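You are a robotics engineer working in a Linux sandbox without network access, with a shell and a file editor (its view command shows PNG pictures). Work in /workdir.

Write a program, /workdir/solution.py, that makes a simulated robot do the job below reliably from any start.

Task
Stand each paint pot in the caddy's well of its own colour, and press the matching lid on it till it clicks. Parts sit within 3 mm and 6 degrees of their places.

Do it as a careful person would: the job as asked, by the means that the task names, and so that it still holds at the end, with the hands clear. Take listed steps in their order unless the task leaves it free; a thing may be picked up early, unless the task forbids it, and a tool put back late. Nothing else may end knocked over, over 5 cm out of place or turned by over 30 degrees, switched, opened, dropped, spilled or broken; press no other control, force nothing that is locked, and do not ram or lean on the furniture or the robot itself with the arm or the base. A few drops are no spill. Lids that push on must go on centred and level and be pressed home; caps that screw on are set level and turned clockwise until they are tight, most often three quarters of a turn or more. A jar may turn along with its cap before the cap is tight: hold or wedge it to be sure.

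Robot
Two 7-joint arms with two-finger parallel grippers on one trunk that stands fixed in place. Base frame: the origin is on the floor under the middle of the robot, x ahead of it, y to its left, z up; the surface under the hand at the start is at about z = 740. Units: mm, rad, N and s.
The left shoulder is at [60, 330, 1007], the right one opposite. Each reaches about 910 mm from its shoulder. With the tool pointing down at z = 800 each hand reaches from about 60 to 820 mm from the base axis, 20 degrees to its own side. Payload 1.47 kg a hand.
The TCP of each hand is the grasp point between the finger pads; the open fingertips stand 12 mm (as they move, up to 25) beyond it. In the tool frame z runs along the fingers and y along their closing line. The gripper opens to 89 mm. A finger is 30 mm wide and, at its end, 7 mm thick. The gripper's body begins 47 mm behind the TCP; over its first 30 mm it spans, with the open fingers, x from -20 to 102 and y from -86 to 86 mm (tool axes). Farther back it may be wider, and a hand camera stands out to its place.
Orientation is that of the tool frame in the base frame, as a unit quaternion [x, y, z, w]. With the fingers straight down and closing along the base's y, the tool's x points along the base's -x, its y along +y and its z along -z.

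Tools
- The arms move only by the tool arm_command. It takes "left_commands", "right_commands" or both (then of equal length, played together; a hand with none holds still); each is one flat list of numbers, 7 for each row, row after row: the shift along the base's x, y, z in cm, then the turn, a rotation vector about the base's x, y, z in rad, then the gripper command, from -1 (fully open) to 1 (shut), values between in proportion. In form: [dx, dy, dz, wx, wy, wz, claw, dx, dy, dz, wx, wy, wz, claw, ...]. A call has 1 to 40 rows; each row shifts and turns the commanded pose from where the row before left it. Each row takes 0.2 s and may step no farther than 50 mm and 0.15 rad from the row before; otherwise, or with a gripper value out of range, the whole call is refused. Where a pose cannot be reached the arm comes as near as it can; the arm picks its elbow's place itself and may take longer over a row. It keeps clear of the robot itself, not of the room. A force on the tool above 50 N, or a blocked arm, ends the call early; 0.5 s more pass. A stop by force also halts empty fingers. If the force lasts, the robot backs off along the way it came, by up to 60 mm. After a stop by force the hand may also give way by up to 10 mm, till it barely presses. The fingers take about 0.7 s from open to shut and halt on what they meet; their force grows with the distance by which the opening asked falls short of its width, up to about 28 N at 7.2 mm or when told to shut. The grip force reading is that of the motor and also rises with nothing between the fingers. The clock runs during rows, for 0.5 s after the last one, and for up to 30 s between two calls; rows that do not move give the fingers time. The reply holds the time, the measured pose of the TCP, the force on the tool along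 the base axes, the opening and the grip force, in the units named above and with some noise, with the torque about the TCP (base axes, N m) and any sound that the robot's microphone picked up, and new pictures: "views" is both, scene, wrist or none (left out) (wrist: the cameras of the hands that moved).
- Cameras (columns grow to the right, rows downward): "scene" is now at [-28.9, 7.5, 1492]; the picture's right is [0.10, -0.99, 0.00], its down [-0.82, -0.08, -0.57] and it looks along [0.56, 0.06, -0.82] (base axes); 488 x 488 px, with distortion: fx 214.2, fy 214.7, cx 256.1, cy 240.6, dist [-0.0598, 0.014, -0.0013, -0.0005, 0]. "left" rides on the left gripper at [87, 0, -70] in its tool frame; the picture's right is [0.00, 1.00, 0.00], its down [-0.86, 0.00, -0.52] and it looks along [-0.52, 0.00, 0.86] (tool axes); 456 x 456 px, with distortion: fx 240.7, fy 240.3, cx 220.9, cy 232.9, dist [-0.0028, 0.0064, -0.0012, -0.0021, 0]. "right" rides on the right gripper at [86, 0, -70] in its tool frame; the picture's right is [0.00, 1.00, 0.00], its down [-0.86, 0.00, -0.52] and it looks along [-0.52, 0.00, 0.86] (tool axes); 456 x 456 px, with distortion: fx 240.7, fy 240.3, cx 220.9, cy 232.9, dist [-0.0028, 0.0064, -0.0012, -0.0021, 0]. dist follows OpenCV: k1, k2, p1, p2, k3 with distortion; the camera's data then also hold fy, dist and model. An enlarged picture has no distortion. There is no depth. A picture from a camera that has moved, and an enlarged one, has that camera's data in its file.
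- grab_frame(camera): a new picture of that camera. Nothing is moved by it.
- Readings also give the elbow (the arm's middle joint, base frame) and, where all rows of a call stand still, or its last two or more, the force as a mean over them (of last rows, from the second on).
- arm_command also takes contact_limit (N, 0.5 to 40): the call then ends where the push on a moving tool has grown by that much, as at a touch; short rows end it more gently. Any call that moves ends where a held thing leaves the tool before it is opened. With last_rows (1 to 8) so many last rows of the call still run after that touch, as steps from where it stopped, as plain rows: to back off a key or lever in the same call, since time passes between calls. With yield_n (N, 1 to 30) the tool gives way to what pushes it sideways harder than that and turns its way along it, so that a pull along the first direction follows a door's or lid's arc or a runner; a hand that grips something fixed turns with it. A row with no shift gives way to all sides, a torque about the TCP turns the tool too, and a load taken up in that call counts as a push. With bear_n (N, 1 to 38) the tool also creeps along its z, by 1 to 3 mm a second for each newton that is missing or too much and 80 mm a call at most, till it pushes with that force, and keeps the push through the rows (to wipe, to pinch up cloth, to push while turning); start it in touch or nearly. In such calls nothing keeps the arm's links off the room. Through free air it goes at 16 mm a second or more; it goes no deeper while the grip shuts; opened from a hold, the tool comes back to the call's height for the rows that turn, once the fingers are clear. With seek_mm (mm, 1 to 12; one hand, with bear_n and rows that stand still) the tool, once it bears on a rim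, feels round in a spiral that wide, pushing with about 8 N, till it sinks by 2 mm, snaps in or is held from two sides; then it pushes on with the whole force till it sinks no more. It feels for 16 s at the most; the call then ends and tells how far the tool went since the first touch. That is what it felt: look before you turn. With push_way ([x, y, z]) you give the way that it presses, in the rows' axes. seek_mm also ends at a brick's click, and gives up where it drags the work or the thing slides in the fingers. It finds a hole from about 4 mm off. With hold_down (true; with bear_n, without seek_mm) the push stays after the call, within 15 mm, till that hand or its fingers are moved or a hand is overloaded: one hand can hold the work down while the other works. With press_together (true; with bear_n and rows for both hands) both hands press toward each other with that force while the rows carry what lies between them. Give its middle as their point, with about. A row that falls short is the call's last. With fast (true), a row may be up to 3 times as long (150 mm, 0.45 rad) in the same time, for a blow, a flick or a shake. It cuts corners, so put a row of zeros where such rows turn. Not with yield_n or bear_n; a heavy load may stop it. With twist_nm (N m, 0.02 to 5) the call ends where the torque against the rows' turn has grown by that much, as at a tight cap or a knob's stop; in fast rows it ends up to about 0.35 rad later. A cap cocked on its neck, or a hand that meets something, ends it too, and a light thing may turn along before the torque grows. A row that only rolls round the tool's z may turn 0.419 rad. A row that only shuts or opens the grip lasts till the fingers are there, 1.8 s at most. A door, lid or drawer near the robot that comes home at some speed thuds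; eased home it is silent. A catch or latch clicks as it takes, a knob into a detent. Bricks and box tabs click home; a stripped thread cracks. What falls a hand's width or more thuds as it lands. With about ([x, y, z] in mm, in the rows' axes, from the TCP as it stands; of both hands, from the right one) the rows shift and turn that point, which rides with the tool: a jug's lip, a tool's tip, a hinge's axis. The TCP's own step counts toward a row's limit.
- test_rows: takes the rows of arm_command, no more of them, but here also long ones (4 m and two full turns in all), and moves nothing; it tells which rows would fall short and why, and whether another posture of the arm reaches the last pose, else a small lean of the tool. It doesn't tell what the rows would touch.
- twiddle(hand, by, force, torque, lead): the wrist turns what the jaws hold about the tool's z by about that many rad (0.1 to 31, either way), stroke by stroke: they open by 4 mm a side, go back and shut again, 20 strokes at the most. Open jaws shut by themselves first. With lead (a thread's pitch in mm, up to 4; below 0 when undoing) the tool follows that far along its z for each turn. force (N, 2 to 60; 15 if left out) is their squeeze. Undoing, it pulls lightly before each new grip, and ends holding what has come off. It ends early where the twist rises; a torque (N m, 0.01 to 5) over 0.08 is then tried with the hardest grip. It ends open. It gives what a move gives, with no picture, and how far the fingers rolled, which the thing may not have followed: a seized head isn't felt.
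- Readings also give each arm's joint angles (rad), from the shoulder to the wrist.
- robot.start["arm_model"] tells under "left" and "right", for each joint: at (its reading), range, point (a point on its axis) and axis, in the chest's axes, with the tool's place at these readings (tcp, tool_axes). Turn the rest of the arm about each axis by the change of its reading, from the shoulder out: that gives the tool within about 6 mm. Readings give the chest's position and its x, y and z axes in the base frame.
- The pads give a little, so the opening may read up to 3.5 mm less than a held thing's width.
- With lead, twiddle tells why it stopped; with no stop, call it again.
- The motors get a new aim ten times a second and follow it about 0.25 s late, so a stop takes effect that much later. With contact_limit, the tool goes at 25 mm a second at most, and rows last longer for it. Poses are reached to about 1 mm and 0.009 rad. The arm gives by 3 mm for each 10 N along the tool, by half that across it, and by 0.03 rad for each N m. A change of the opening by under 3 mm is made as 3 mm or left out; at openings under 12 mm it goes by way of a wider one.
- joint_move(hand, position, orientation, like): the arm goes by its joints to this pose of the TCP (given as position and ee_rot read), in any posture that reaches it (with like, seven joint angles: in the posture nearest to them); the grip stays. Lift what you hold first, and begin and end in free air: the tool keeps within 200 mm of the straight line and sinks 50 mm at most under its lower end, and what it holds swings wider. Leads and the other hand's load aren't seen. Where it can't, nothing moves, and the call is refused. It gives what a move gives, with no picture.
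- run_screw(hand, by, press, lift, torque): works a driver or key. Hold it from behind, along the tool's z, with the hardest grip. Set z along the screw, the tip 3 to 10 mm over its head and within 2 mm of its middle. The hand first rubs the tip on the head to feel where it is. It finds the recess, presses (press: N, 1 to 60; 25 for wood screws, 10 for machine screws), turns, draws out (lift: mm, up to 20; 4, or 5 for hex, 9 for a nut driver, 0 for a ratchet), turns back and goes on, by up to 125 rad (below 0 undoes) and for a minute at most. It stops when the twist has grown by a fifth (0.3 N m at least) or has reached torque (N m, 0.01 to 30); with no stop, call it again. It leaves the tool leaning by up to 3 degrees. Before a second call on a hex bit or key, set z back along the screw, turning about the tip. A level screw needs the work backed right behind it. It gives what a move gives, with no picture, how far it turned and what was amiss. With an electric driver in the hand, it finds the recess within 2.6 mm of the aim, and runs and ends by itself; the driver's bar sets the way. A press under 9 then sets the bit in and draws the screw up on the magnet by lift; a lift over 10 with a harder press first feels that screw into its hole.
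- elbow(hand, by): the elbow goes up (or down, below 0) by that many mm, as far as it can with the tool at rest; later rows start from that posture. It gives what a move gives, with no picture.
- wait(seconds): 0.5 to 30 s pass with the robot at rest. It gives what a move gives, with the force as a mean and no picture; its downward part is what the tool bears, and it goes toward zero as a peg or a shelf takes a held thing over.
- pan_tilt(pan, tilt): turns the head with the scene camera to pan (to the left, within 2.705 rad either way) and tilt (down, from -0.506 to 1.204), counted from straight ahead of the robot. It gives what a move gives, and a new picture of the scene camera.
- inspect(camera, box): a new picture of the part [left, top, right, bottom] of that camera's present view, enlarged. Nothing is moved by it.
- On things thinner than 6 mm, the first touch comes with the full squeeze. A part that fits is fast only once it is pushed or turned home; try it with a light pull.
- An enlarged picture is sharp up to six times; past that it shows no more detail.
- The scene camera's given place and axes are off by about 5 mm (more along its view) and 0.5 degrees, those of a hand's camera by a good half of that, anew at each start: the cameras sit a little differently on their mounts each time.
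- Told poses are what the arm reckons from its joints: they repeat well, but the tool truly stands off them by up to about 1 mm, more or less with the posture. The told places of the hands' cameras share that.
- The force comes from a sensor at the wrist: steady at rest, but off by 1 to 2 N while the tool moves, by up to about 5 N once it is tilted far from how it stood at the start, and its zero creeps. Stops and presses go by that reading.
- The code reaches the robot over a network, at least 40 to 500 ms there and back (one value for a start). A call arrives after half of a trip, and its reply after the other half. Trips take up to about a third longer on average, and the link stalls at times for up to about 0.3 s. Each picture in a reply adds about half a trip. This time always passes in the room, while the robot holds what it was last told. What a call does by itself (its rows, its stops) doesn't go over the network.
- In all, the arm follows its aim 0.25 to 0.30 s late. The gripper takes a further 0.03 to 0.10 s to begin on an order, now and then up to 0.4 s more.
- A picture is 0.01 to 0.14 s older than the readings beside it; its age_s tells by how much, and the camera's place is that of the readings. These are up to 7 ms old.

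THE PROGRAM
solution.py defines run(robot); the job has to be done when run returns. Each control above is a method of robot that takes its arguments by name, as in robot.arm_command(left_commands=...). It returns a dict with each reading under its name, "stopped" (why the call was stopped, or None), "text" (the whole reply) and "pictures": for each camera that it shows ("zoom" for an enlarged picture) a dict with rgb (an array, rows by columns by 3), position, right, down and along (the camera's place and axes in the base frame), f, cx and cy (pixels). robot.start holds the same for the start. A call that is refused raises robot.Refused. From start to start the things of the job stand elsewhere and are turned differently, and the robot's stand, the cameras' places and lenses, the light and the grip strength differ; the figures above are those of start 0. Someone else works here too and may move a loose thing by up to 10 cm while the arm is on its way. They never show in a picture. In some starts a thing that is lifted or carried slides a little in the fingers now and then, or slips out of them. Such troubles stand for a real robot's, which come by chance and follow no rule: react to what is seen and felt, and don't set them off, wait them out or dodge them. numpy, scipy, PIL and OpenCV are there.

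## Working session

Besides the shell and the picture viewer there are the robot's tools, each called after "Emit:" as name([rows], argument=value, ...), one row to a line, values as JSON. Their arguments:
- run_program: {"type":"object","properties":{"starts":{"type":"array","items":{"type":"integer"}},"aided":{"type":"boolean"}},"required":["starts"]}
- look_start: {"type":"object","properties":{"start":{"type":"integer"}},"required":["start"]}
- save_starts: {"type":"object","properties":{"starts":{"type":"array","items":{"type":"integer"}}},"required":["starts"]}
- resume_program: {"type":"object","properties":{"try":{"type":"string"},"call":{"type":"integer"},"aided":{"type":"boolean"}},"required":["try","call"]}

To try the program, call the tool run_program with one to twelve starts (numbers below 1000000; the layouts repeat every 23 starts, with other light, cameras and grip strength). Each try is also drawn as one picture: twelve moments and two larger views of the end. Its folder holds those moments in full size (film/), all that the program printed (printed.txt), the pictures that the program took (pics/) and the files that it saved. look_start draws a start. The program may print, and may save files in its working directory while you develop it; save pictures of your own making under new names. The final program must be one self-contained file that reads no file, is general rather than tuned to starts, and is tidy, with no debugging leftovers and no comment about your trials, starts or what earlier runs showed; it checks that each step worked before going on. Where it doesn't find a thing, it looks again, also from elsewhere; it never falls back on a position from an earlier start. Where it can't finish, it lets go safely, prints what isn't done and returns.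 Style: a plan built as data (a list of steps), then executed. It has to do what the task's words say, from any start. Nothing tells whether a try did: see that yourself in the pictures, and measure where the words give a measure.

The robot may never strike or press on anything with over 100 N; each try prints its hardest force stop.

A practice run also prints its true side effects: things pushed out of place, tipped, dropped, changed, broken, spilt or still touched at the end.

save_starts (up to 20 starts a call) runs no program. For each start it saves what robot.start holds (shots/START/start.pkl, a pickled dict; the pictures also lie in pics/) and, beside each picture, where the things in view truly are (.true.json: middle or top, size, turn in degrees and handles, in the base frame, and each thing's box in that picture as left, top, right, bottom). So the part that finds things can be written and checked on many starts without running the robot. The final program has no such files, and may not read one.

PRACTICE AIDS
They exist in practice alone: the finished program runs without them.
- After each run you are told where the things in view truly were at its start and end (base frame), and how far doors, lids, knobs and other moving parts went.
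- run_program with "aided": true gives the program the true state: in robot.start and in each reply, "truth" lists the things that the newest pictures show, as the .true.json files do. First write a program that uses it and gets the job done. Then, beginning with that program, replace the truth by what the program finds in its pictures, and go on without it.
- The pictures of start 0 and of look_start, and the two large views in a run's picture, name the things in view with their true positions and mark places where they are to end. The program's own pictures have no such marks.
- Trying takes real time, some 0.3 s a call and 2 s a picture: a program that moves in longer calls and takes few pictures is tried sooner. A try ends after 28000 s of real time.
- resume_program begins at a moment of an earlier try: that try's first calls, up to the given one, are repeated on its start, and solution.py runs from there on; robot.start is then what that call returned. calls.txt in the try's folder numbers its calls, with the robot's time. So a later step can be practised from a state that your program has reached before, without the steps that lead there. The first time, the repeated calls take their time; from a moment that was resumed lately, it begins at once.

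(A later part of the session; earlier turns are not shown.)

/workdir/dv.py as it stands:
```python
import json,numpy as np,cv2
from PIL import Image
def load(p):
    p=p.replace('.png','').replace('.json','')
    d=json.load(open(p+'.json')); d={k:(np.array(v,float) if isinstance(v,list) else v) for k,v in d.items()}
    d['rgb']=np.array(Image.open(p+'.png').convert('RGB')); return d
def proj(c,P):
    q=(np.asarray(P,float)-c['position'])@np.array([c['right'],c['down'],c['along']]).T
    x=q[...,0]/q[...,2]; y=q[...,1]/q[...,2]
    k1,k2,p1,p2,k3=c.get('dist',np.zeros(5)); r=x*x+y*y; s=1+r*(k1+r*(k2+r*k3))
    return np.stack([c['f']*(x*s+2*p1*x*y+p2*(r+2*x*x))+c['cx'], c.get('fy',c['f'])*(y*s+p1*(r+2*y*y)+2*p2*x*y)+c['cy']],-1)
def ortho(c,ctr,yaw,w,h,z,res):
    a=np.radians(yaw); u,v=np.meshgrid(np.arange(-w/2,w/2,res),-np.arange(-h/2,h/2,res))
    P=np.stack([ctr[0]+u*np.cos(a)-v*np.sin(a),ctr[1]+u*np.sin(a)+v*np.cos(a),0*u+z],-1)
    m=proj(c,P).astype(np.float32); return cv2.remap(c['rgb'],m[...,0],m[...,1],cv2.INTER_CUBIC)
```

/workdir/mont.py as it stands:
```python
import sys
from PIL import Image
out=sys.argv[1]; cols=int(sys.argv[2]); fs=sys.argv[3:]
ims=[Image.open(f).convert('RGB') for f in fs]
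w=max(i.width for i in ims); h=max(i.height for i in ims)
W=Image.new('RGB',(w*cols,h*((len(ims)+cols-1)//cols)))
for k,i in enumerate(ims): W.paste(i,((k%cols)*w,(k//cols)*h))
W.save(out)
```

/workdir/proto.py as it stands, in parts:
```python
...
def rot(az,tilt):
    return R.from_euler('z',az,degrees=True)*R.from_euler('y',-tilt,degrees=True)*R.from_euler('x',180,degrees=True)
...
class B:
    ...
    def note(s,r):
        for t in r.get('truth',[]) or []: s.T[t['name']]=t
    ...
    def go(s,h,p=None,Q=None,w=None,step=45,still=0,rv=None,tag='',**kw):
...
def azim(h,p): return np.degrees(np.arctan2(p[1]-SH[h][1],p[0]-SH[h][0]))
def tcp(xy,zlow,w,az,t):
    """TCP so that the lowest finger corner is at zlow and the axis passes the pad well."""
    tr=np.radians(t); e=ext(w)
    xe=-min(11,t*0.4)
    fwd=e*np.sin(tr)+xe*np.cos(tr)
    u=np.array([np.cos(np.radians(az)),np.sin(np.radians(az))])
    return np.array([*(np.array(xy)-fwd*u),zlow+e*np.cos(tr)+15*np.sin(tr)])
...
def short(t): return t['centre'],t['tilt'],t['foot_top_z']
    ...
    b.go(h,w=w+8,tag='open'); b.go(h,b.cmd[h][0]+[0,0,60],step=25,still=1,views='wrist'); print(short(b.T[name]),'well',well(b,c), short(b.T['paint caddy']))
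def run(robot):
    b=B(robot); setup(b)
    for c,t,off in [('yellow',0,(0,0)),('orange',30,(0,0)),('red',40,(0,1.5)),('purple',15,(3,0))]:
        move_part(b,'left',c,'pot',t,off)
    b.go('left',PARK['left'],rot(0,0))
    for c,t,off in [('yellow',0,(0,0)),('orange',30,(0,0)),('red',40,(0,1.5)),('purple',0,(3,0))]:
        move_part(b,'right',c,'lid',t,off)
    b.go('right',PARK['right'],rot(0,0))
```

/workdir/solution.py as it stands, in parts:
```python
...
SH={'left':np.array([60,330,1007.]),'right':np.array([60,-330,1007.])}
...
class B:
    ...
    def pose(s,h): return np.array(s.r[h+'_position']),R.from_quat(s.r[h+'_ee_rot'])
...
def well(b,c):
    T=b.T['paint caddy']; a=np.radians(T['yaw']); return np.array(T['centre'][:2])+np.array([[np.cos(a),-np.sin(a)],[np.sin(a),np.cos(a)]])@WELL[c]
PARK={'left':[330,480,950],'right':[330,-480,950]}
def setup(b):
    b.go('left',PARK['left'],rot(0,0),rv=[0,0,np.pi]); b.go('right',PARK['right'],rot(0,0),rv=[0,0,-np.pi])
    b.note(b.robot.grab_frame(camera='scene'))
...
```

```bash
cd /workdir; python3 - <<'E'
s=open('proto.py').read()
s=s[:s.index('def run(robot)')]
open('pbase.py','w').write(s)
s+='''
def run(robot):
    b=B(robot); b.g['right']=1
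    b.note(robot.grab_frame(camera='scene'))
    h='right'
    for c,t in (('yellow',0),('orange',30),('purple',0)):
        p=b.T[c+' pot lid']['centre'][:2]; az=azim(h,p)
        g=tcp(p,795,0,az,t)
        b.go(h,g+[0,0,40],rot(az,t),w=0,still=1,views='wrist')
        b.go(h,g+[0,0,5],still=1)
        b.go(h,g+[0,0,-5],contact_limit=3,tag='touch')
        if c=='purple':
            r=b.go(h,b.cmd[h][0]+[0,0,-25],contact_limit=40,step=2,tag='push'); print(r['text'])
        else:
          for f in (15,20,25,30,35,38):
            r=b.go(h,still=6,bear_n=f,push_way=[0,0,-1],tag='bear%d'%f)
            if 'click' in r['text']: print(r['text'],r.keys()); break
        b.go(h,g+[0,0,40],still=1,views='wrist'); print(short(b.T[c+' pot lid']))
        b.go(h,g+[0,0,60])
'''
open('solution.py','w').write(s)
E
```

```text
(no output)
```

Emit:
resume_program(try="005_start1", call=149, aided=true)

```text
start 1: the program ran to its end; ended at 306 s after 29 calls; force stops 0; side effects: none; picture: runs/006_start1/film.png
truly, at the start (base frame, mm): paint caddy middle [627.0, -44.0, 753.0], turned -98.0 degrees; red paint pot middle [641.0, 211.0, 759.0], turned 77.0 degrees; orange paint pot middle [773.0, 221.0, 759.0], turned -57.0 degrees; yellow paint pot middle [483.0, 258.0, 759.0], turned -43.0 degrees; green paint pot middle [513.0, 166.0, 759.0], turned -123.0 degrees; blue paint pot middle [781.0, 6.0, 759.0], turned 111.0 degrees; purple paint pot middle [623.0, 318.0, 759.0], turned 3.0 degrees; red pot lid middle [429.0, -314.0, 746.0], turned -21.0 degrees; orange pot lid middle [724.0, -266.0, 746.0], turned 6.0 degrees; yellow pot lid middle [514.0, -271.0, 746.0], turned -133.0 degrees; green pot lid middle [439.0, -130.0, 746.0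], turned -14.0 degrees; blue pot lid middle [815.0, -318.0, 746.0], turned -22.0 degrees; purple pot lid middle [450.0, 26.0, 746.0], turned 53.0 degrees; painted ladybird middle [537.0, 420.0, 750.0], turned -90.0 degrees; red rose head middle [630.0, 421.0, 752.0], turned -90.0 degrees
truly, at the end (base frame, mm): paint caddy middle [629.0, -43.0, 753.0], turned -98.0 degrees; red paint pot middle [600.0, 74.0, 771.0], turned 60.0 degrees; orange paint pot middle [659.0, 43.0, 771.0], turned -75.0 degrees; yellow paint pot middle [677.0, -17.0, 771.0], turned -64.0 degrees; green paint pot middle [513.0, 166.0, 759.0], turned -123.0 degrees; blue paint pot middle [781.0, 6.0, 759.0], turned 111.0 degrees; purple paint pot middle [571.0, -148.0, 771.0], turned -39.0 degrees; red pot lid middle [600.0, 74.0, 789.0], turned 16.0 degrees; orange pot lid middle [659.0, 43.0, 788.0], turned 32.0 degrees; yellow pot lid middle [677.0, -17.0, 788.0], turned -113.0 degrees; green pot lid middle [439.0, -130.0, 746.0], turned -14.0 degrees; blue pot lid middle [815.0, -318.0, 746.0], turned -22.0 degrees; purple pot lid middle [571.0, -148.0, 788.0], turned 32.0 degrees; pink daisy head middle [538.0, 505.0, 751.0], turned -90.0 degrees; painted ladybird middle [537.0, 420.0, 750.0], turned -90.0 degrees; leaf pair middle [533.0, 600.0, 746.0], turned 9.0 degrees
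 [657.8, 44.1, 821.9] F [-7.9, -4.6, 24.3] w 0.0 22.3 t 284.3 ['heard: snap']
bear30 r [657.8  44.1 821.9] -> [658.0, 44.3, 821.9] F [-10.5, -6.4, 29.5] w 0.0 21.7 t 286.7 
bear35 r [658.   44.3 821.9] -> [658.1, 44.4, 821.8] F [-12.9, -7.3, 35.3] w 0.0 22.0 t 289.0 
bear38 r [658.1  44.4 821.8] -> [658.4, 44.3, 821.8] F [-14.1, -8.3, 37.9] w 0.0 22.1 t 291.4 
 r [656.8  41.6 863.5] -> [654.9, 39.0, 832.7] F [0.1, 0.5, 1.0] w 0.0 21.9 t 292.7 
([659.0, 43.0, 788.0], 0, [782.0, 794.0])
 r [656.8  41.6 883.5] -> [656.9, 41.4, 882.8] F [0.2, 0.5, 1.0] w 0.0 22.3 t 294.4 
 r [ 570.  -148.   859.3] -> [569.2, -147.5, 859.3] F [-0.2, 0.6, 0.5] w 0.0 22.0 t 296.6 
 r [ 570.  -148.   824.3] -> [569.5, -148.1, 824.1] F [0.1, 0.1, 0.4] w 0.0 22.0 t 298.1 
touch r [ 570.  -148.   814.3] -> [569.8, -147.8, 819.8] F [-0.1, 0.4, 0.7] w 0.0 22.1 t 299.6 ["stopped in row 1 (right hand): the force on the tool changed by as much as was asked; the commanded pose now lies on the row's line, as far along as t"]
push r [ 569.8 -147.8  794.8] -> [570.9, -147.2, 818.5] F [-1.1, -0.5, 3.6] w 0.0 22.0 t 303.1 ['heard: snap', "stopped in row 13 (right hand): the force on the tool changed by as much as was asked; the commanded pose now lies on the row's line, as far along as "]
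clock: 303.1
left_position: [330.8, 481.6, 949.8]
left_ee_rot: [1.0, -0.001, 0.001, -0.002]
left_contact_force: [-0.1, -0.3, -0.6]
left_wrist_torque: [0.04, -0.02, -0.01]
left_width: 43.6
left_grip_force: 0.0
left_joint angles: [0.01, -0.607, -0.463, 2.581, -0.288, 1.131, -0.253]
left_elbow: [-68.1, 355.0, 1274.0]
right_position: [570.9, -147.2, 818.5]
right_ee_rot: [0.986, 0.169, -0.001, 0.001]
right_contact_force: [-1.1, -0.5, 3.6]
right_wrist_torque: [-0.06, 0.09, -0.01]
right_width: 0.0
right_grip_force: 22.0
right_joint angles: [-0.002, 0.457, 0.377, 1.92, -0.23, 0.806, 0.162]
right_elbow: [233.0, -311.0, 1248.1]
right joints allow a turn about the tool's z of: [3.142, -3.665]
chest position: [0.0, -0.1, 1007.0]
chest axes: [[1.0, 0.0, 0.0001], [0.0, 1.0, 0.0], [-0.0001, 0.0, 1.0]]
head pan, tilt: [0.037, 0.845]
heard: snap
stopped in row 13 (right hand): the force on the tool changed by as much as was asked; the commanded pose now lies on the row's line, as far along as the tool got
 r [ 570.  -148.   859.3] -> [568.6, -148.5, 858.8] F [0.2, 0.4, 0.7] w 0.0 21.9 t 304.5 
([571.0, -148.0, 788.0], 0, [782.0, 794.0])
 r [ 570.  -148.   879.3] -> [568.6, -148.7, 877.5] F [-0.1, 0.3, 0.5] w 0.0 22.9 t 305.8
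```

```bash
cd /workdir; cut -c1-200 runs/006_start1/printed.txt | head -22; ls runs/005_start1/pics | grep png | tr '\n' ' '; cd runs/005_start1/pics; python3 ../../../mont.py ../../../m.png 4 $(ls *left.png | sed -n '2,9p') $(ls *right.png | sed -n '8,15p')
```

```text
 r [677.  -17.  859.3] -> [678.3, -17.1, 858.8] F [0.1, 0.3, 0.4] w 0.0 22.5 t 252.4 
 r [677.  -17.  824.3] -> [677.9, -17.8, 823.5] F [0.2, 0.2, 0.6] w 0.0 22.3 t 254.1 
touch r [677.  -17.  814.3] -> [678.1, -17.5, 819.8] F [0.1, 0.2, 1.1] w 0.0 22.2 t 255.6 ["stopped in row 1 (right hand): the force on the tool changed by as much as was asked; the commanded pose now
bear15 r [678.1 -17.5 819.8] -> [678.7, -17.1, 819.3] F [-5.0, -2.2, 15.7] w 0.0 21.9 t 257.9 
bear20 r [678.7 -17.1 819.3] -> [678.7, -17.0, 819.1] F [-7.2, -3.5, 19.9] w 0.0 21.9 t 260.2 
bear25 r [678.7 -17.  819.1] -> [678.5, -17.2, 818.1] F [-10.1, -6.1, 25.4] w 0.0 22.0 t 262.5 ['heard: snap']
bear30 r [678.5 -17.2 818.1] -> [678.7, -17.1, 818.0] F [-12.1, -7.1, 29.5] w 0.0 22.0 t 264.8 
bear35 r [678.7 -17.1 818. ] -> [678.9, -17.0, 818.0] F [-14.9, -8.5, 34.6] w 0.0 22.0 t 267.1 
bear38 r [678.9 -17.  818. ] -> [679.5, -16.8, 817.9] F [-16.3, -8.4, 38.1] w 0.0 22.2 t 269.5 
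 r [677.  -17.  859.3] -> [675.8, -17.7, 831.0] F [0.6, 0.4, 0.5] w 0.0 22.3 t 270.8 
([677.0, -17.0, 788.0], 0, [782.0, 794.0])
 r [677.  -17.  879.3] -> [675.9, -16.6, 878.6] F [0.5, 0.1, 0.0] w 0.0 22.1 t 272.3 
 r [656.8  41.6 863.5] -> [655.9, 42.0, 863.4] F [0.5, 0.4, 0.7] w 0.0 22.1 t 274.4 
 r [656.8  41.6 828.5] -> [655.8, 41.4, 827.3] F [0.4, 0.6, 0.8] w 0.0 22.3 t 275.9 
touch r [656.8  41.6 818.5] -> [656.1, 41.9, 823.9] F [0.2, 0.5, 1.4] w 0.0 22.5 t 277.3 ["stopped in row 1 (right hand): the force on the tool changed by as much as was asked; the commanded pose now 
bear15 r [656.1  41.9 823.9] -> [656.5, 42.3, 823.5] F [-6.5, -4.3, 15.1] w 0.0 22.3 t 279.7 
bear20 r [656.5  42.3 823.5] -> [657.1, 43.1, 823.1] F [-8.3, -4.7, 20.4] w 0.0 21.6 t 282.0 
bear25 r [657.1  43.1 823.1] -> [657.8, 44.1, 821.9] F [-7.9, -4.6, 24.3] w 0.0 22.3 t 284.3 ['heard: snap']
bear30 r [657.8  44.1 821.9] -> [658.0, 44.3, 821.9] F [-10.5, -6.4, 29.5] w 0.0 21.7 t 286.7 
bear35 r [658.   44.3 821.9] -> [658.1, 44.4, 821.8] F [-12.9, -7.3, 35.3] w 0.0 22.0 t 289.0 
bear38 r [658.1  44.4 821.8] -> [658.4, 44.3, 821.8] F [-14.1, -8.3, 37.9] w 0.0 22.1 t 291.4 
 r [656.8  41.6 863.5] -> [654.9, 39.0, 832.7] F [0.1, 0.5, 1.0] w 0.0 21.9 t 292.7 
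000_left.png 000_right.png 000_scene.png 005_scene.png 006_left.png 012_left.png 015_left.png 018_left.png 019_left.png 026_left.png 028_left.png 031_left.png 032_left.png 039_left.png 041_left.png 044_left.png 045_left.png 052_left.png 055_left.png 057_left.png 060_right.png 067_right.png 068_right.png 069_right.png 087_right.png 091_right.png 092_right.png 098_right.png 099_right.png 101_right.png 118_right.png 121_right.png 122_right.png 128_right.png 130_right.png 131_right.png 147_right.png 151_right.png 152_right.png 158_right.png 159_right.png 160_right.png 176_right.png 180_right.png 
```

View /workdir/m.png

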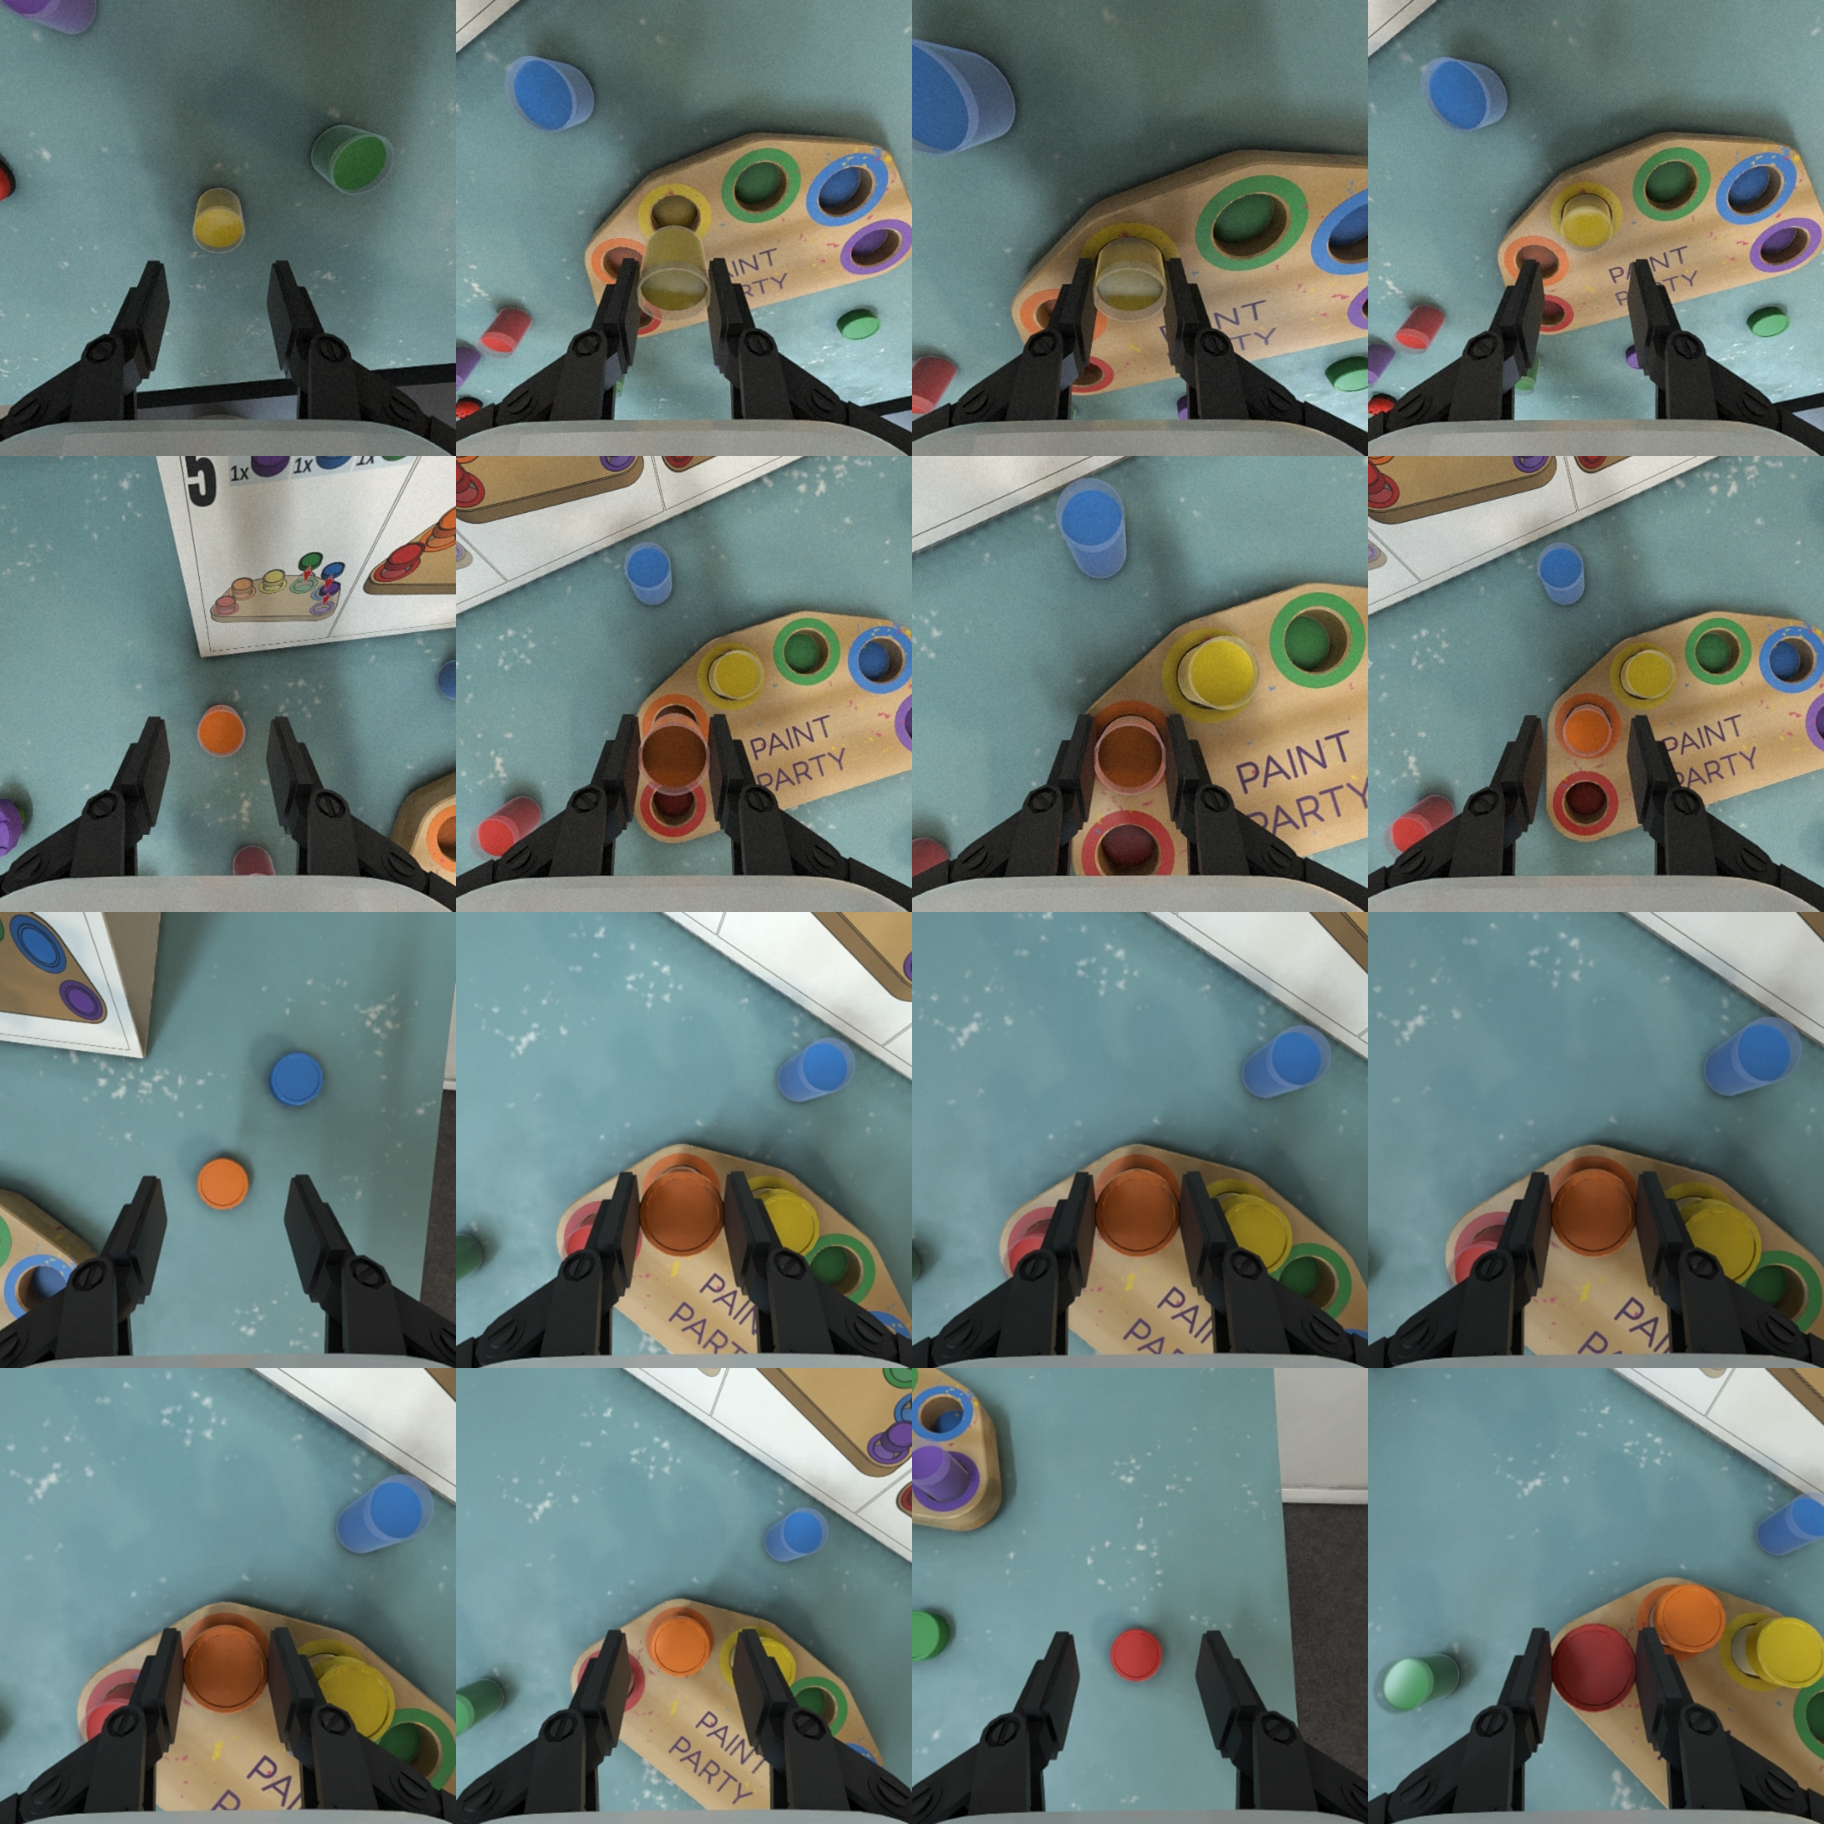

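```bash
cd /workdir; cp pbase.py solution.py; cat >> solution.py <<'E'
def run(robot):
    b=B(robot); setup(b)
    b.go('left',[420,200,950],rot(90,0),w=43)
    b.go('right',[420,-60,950],rot(90,115),still=2)
    for az,w in ((90,43),(90,60),(90,0),(0,43)):
        b.go('left',[420,200,950],rot(az,0),w=w,still=3)
        robot.inspect(camera='right',box=[120,60,320,260])
    b.go('right',[420,-300,950],rot(0,0))
    b.go('left',[650,150,950],rot(0,30),still=2,views='wrist'); print([t for t in b.r['truth'] if 'leaflet' in t['name']])
    b.go('left',[400,200,1000],rot(0,0),still=2)
    b.go('left',[500,100,1000],rot(180,0),rv=[0,0,-np.pi],still=2,views='wrist'); print([t for t in b.r['truth'] if 'leaflet' in t['name']])
    b.go('left',[500,100,1000],rot(180,-30),still=2,views='wrist'); print([t for t in b.r['truth'] if 'leaflet' in t['name']])
E
```

```text
(no output)
```

Emit:
run_program(starts=[0], aided=true)

```text
start 0: the program ran to its end; ended at 47 s after 18 calls; force stops 0; side effects: none; picture: runs/007_start0/film.png
truly, at the start (base frame, mm): paint caddy middle [429.0, 52.0, 753.0], turned 171.0 degrees; red paint pot middle [760.0, 290.0, 759.0], turned -22.0 degrees; orange paint pot middle [673.0, 83.0, 759.0], turned 155.0 degrees; yellow paint pot middle [694.0, 384.0, 759.0], turned 83.0 degrees; green paint pot middle [594.0, 399.0, 759.0], turned 44.0 degrees; blue paint pot middle [644.0, 238.0, 759.0], turned -79.0 degrees; purple paint pot middle [714.0, 154.0, 759.0], turned 156.0 degrees; red pot lid middle [741.0, -131.0, 746.0], turned -177.0 degrees; orange pot lid middle [637.0, -157.0, 746.0], turned 21.0 degrees; yellow pot lid middle [646.0, -70.0, 746.0], turned -95.0 degrees; green pot lid middle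 [560.0, -241.0, 746.0], turned 166.0 degrees; blue pot lid middle [718.0, -231.0, 746.0], turned 52.0 degrees; purple pot lid middle [444.0, -132.0, 746.0], turned -47.0 degrees
truly, at the end (base frame, mm): paint caddy middle [429.0, 52.0, 753.0], turned 171.0 degrees; red paint pot middle [760.0, 290.0, 759.0], turned -22.0 degrees; orange paint pot middle [673.0, 83.0, 759.0], turned 155.0 degrees; yellow paint pot middle [694.0, 384.0, 759.0], turned 83.0 degrees; green paint pot middle [594.0, 399.0, 759.0], turned 44.0 degrees; blue paint pot middle [644.0, 238.0, 759.0], turned -79.0 degrees; purple paint pot middle [714.0, 154.0, 759.0], turned 156.0 degrees; red pot lid middle [741.0, -131.0, 746.0], turned -177.0 degrees; orange pot lid middle [637.0, -157.0, 746.0], turned 21.0 degrees; yellow pot lid middle [646.0, -70.0, 746.0], turned -95.0 degrees; green pot lid middle [560.0, -241.0, 746.0], turned 166.0 degrees; blue pot lid middle [718.0, -231.0, 746.0], turned 52.0 degrees; purple pot lid middle [444.0, -132.0, 746.0], turned -47.0 degrees
 l [330 480 950] -> [329.3, 480.6, 949.3] F [0.1, 0.0, -0.1] w 88.9 0.2 t 5.3 
 r [ 330 -480  950] -> [329.2, -480.4, 949.3] F [-0.2, 0.0, -0.2] w 88.9 0.1 t 10.7 
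 l [420 200 950] -> [420.3, 200.4, 949.2] F [-0.4, -0.1, -0.4] w 42.9 0.0 t 14.3 
 r [420 -60 950] -> [419.0, -59.4, 949.7] F [-0.6, 0.4, -0.1] w 88.9 0.0 t 18.8 
 l [420 200 950] -> [420.0, 200.9, 950.0] F [-0.3, 0.2, -0.2] w 42.9 0.1 t 20.5 
 l [420 200 950] -> [420.0, 200.9, 950.0] F [-0.3, 0.3, -0.2] w 60.0 0.1 t 22.7 
 l [420 200 950] -> [420.0, 200.9, 950.0] F [-0.3, 0.3, -0.2] w 0.0 22.3 t 25.1 
 l [420 200 950] -> [420.1, 200.8, 950.2] F [-0.2, 0.2, -0.1] w 42.6 0.0 t 29.3 
 r [ 420 -300  950] -> [418.9, -299.7, 949.9] F [0.3, 0.3, 0.2] w 88.9 0.0 t 33.9 
 l [650 150 950] -> [649.8, 150.9, 949.6] F [-0.8, -0.1, 0.2] w 42.6 0.1 t 36.3 
[{'name': 'leaflet', 'centre': [921.0, 125.0, 873.0], 'size': [420.0, 193.0, 265.0], 'yaw': -88.0, 'tilt': 0, 'foot_top_z': [740.0, 1005.0]}]
 l [ 400  200 1000] -> [399.8, 200.7, 999.3] F [-0.3, 0.0, 0.1] w 42.6 0.0 t 39.0 
 l [ 500  100 1000] -> [498.9, 102.6, 999.2] F [-0.5, 0.1, 0.0] w 42.6 0.1 t 44.7 
[]
 l [ 500  100 1000] -> [498.6, 102.2, 999.5] F [-0.6, -0.1, 0.0] w 42.6 0.1 t 46.9 
[]
```

```bash
cd /workdir; python3 - <<'E'
from dv import *
import glob
fs=sorted(glob.glob('runs/007_start0/pics/*zoom.png'))
ims=[]
for k,f in enumerate(fs):
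    c=load(f); res=0.5
    u,v=np.meshgrid(np.arange(-115,115,res),np.arange(170,-40,-res))
    y=200.9-(0 if k==3 else 10)
    m=proj(c,np.stack([420+u,0*u+y,950+v],-1)).astype(np.float32)
    im=cv2.remap(c['rgb'],m[...,0],m[...,1],cv2.INTER_CUBIC)
    im=(255*(im/255.)**0.6).astype(np.uint8)
    for x in range(-100,101,20): im[:,int((x+115)/res)]=im[:,int((x+115)/res)]//2+np.array([127,0,0],np.uint8)*(1 if x else 0)
    for z in range(-20,161,20): im[int((170-z)/res)]=im[int((170-z)/res)]//2+np.array([127,0,0],np.uint8)*(1 if z else 0)
    ims.append(im)
im=np.vstack([np.hstack(ims[:2]),np.hstack(ims[2:])])
Image.fromarray(im).resize((1380,1260),Image.LANCZOS).save('m.png')
E
```

```text
(no output)
```

View /workdir/m.png

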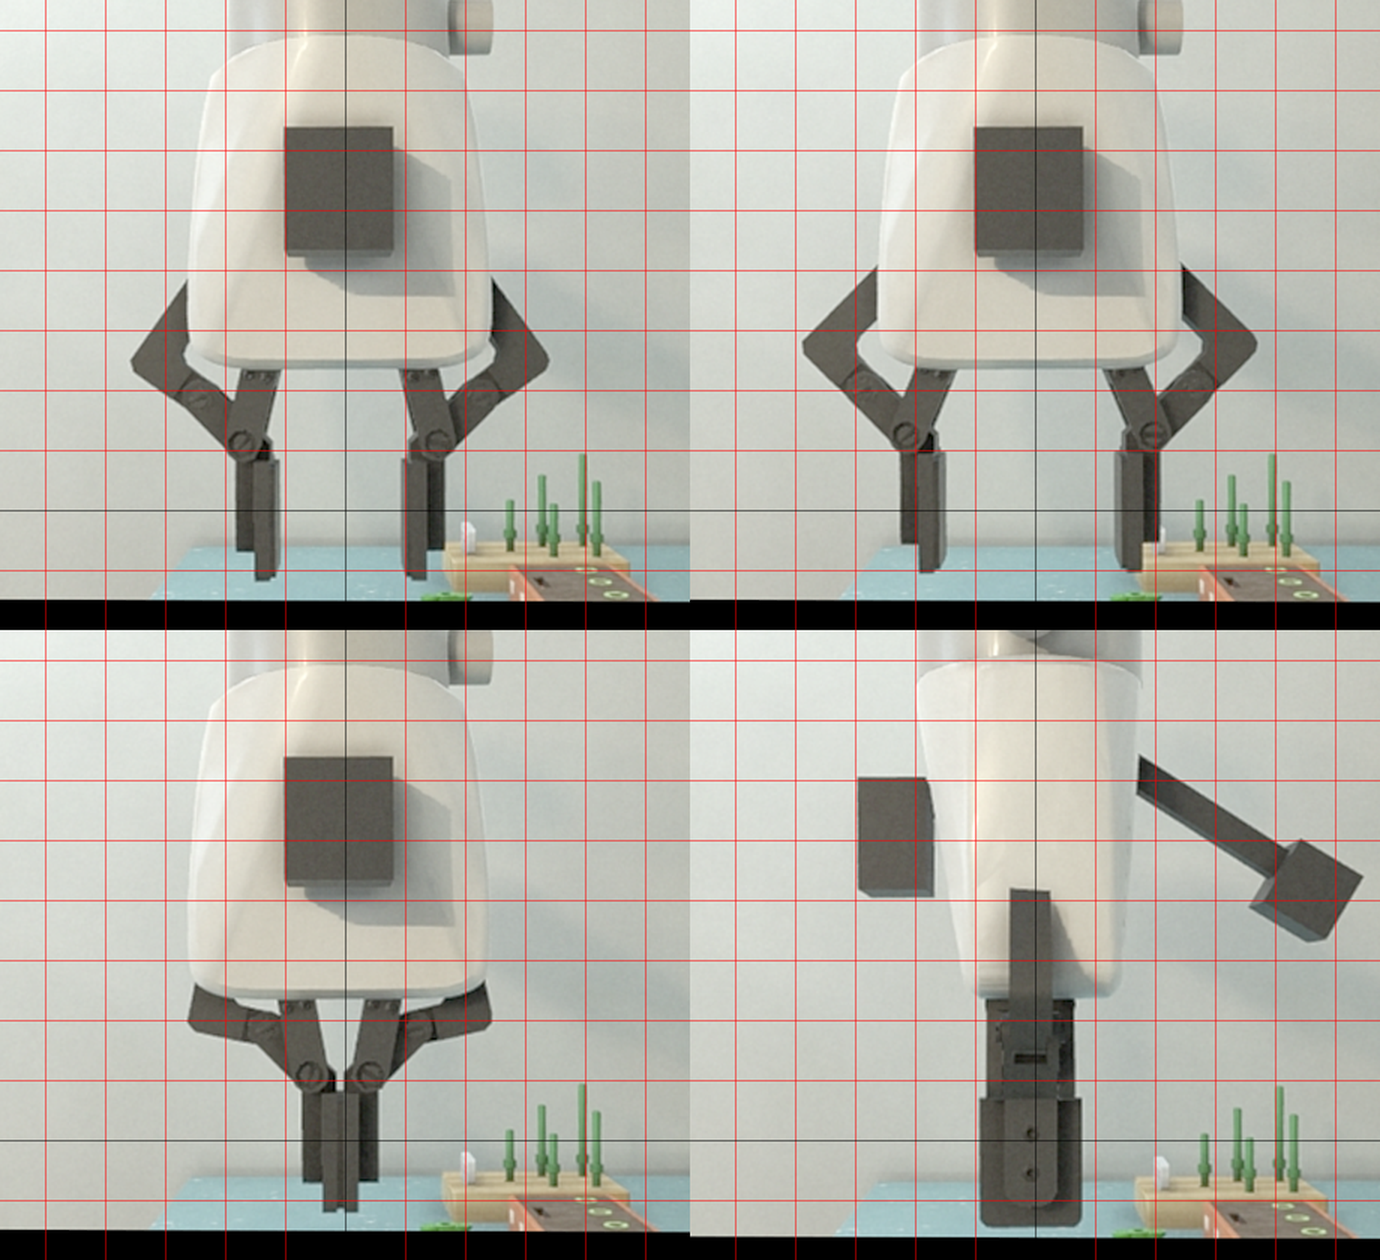

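```bash
cd /workdir; cat > p2.py <<'E'
import pickle
def wrist(h,p,Q):
    z=Q.apply([0,0,1]); d=SH[h]-(p-246.7*z); a=d@z
    return np.hypot(a,np.linalg.norm(d-a*z)-76)
LOG=[]
def rec(b,label,r,h=None,**kw):
    for cam,pic in r['pictures'].items():
        LOG.append(dict(label=label,hand=h,cam=cam,pic=pic,truth=dict(b.T),seen=[t['name'] for t in r.get('truth',[]) or []],pose=None if h is None else (b.r[h+'_position'],b.r[h+'_ee_rot']),width=None if h is None else b.r[h+'_width'],**kw))
def rel(b,h,name):
    p,Q=b.pose(h); t=b.T[name]; return np.round(Q.inv().apply(np.array(t['centre'])-p),1),t['tilt']
def need(h,xy,z):
    for t in range(0,55,5):
        az=azim(h,xy)
        if all(wrist(h,tcp(xy,z+dz,40,az,t),rot(az,t))<625 for dz in (0,70)): return t
    return 55
def survey(b,label):
    for box in ([95,135,220,260],[190,135,315,260],[285,135,410,260]):
        r=b.robot.inspect(camera='scene',box=box); b.note(r); rec(b,label,r)
def part(b,c,kind,last):
    name=c+(' paint pot' if kind=='pot' else ' pot lid'); w=36 if kind=='pot' else 43
    zl=757 if kind=='pot' else 741.5
    p=b.T[name]['centre'][:2]; q=well(b,c)
    t,h=min((max(need(h,p,zl),need(h,q,780))+(0 if h==last else 4),h) for h in SH); t=max(need(h,p,zl),need(h,q,780))
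    if last and h!=last: b.go(last,b.cmd[last][0]+[0,0,30]); b.go(last,PARK[last],rot(0,0))
    print('=====',name,h,t)
    for k in range(3):
        az=azim(h,p); g=tcp(p,zl,w,az,t); g[2]+=815-zl
        r=b.go(h,g,rot(az,t),w=w+18,still=1,views='wrist'); rec(b,'pre',r,h,name=name)
        p2=b.T[name]['centre'][:2]; moved=np.linalg.norm(np.array(p2)-p); p=p2
        if moved<4: break
        print('MOVED',name,moved)
    g=tcp(p,zl,w,az,t)
    b.go(h,g+[0,0,24 if kind=='pot' else 14]); b.go(h,g,contact_limit=4); r=b.go(h,w=0,tag='grip')
    if r[h+'_width']<20:
        print('EMPTY'); r=b.go(h,g+[0,0,70],w=60,views='wrist'); print(short(b.T[name])); return h
    r=b.go(h,g+[0,0,68],step=25,still=1,views='wrist',tag='lift'); rec(b,'lift',r,h,name=name); print('REL',rel(b,h,name))
    def lost(r):
        if r[h+'_width']>25 and not (r['stopped'] and 'force' not in r['stopped']): return False
        print('LOST',r['stopped']); r=b.go(h,w=60,still=6,views='wrist'); rec(b,'lost',r,h,name=name); b.go(h,PARK[h],rot(0,0)); survey(b,'lostsurvey'); print('LIES',short(b.T[name])); return True
    if lost(r): return h
    for k in range(3):
        az2=azim(h,q); g2=tcp(q,zl,w,az2,t)
        r=b.go(h,g2+[0,0,68],rot(az2,t),step=30,still=1,views='wrist',tag='carry'); rec(b,'over',r,h,name=name); print('REL',rel(b,h,name))
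        if lost(r): return h
        q2=well(b,c); moved=np.linalg.norm(q2-q); q=q2
        if moved<4: break
        print('MOVED caddy',moved)
    r=b.robot.inspect(camera=h,box=[140,195,300,355]); b.note(r); rec(b,'held',r,h,name=name)
    d=np.array(b.T[name]['centre']); g2=b.cmd[h][0]+[*(q-d[:2]),0]; bottom=b.T[name]['foot_top_z'][0]
    if kind=='pot':
        b.go(h,g2+[0,0,771-bottom],step=20,still=1); r=b.go(h,g2+[0,0,749-bottom],contact_limit=8,tag='insert')
    else:
        b.go(h,g2+[0,0,795-bottom],step=20,still=1); r=b.go(h,g2+[0,0,778-bottom],contact_limit=8,tag='insert')
    print('bottom at',r[h+'_position'][2]-g2[2]+bottom)
    if kind=='lid':
        for f in (30,38):
            r=b.go(h,still=3,bear_n=f,push_way=[0,0,-1],tag='bear%d'%f,**({'yield_n':3} if c in('red','blue') else {}))
            if 'snap' in r['text']: break
        b.go(h,still=2,tag='relax')
    b.go(h,w=w+8,tag='open'); z=b.cmd[h][0]+[0,0,45 if kind=='pot' else 35]
    r=b.go(h,z,step=25,still=1,views='wrist'); rec(b,'post',r,h,name=name); print('END',short(b.T[name]),'well',well(b,c).round(1), short(b.T['paint caddy']))
    return h
def run(robot):
    b=B(robot); setup(b)
    try:
        r=robot.pan_tilt(pan=0,tilt=0.85); b.r=r; b.note(r); rec(b,'scene',r); survey(b,'survey')
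        for h in SH:
            c=np.array(b.T['paint caddy']['centre'][:2]); az=azim(h,c)
            for da,t,z in ((0,30,200),(-70,0,170),(70,0,170)):
                Q=rot(az+da,t); u=np.array([np.cos(np.radians(az)),np.sin(np.radians(az)),0])
                cam=np.array([*c,766+z])+(0 if t else 1)*(Q.apply([60,0,0])); p=cam-Q.apply([87,0,-70])
                while wrist(h,p,Q)>615: p-=5*u
                r=b.go(h,p,Q,still=2,views='wrist'); rec(b,'calib',r,h)
            b.go(h,PARK[h],rot(0,0))
        last=None
        for kind in('pot','lid'):
            for c in ['yellow','orange','red','purple','blue','green']: last=part(b,c,kind,last)
        b.go(last,PARK[last],rot(0,0)); survey(b,'final')
    finally: pickle.dump(LOG,open('log.pkl','wb'))
E
cat pbase.py p2.py > solution.py
```

```text
(no output)
```

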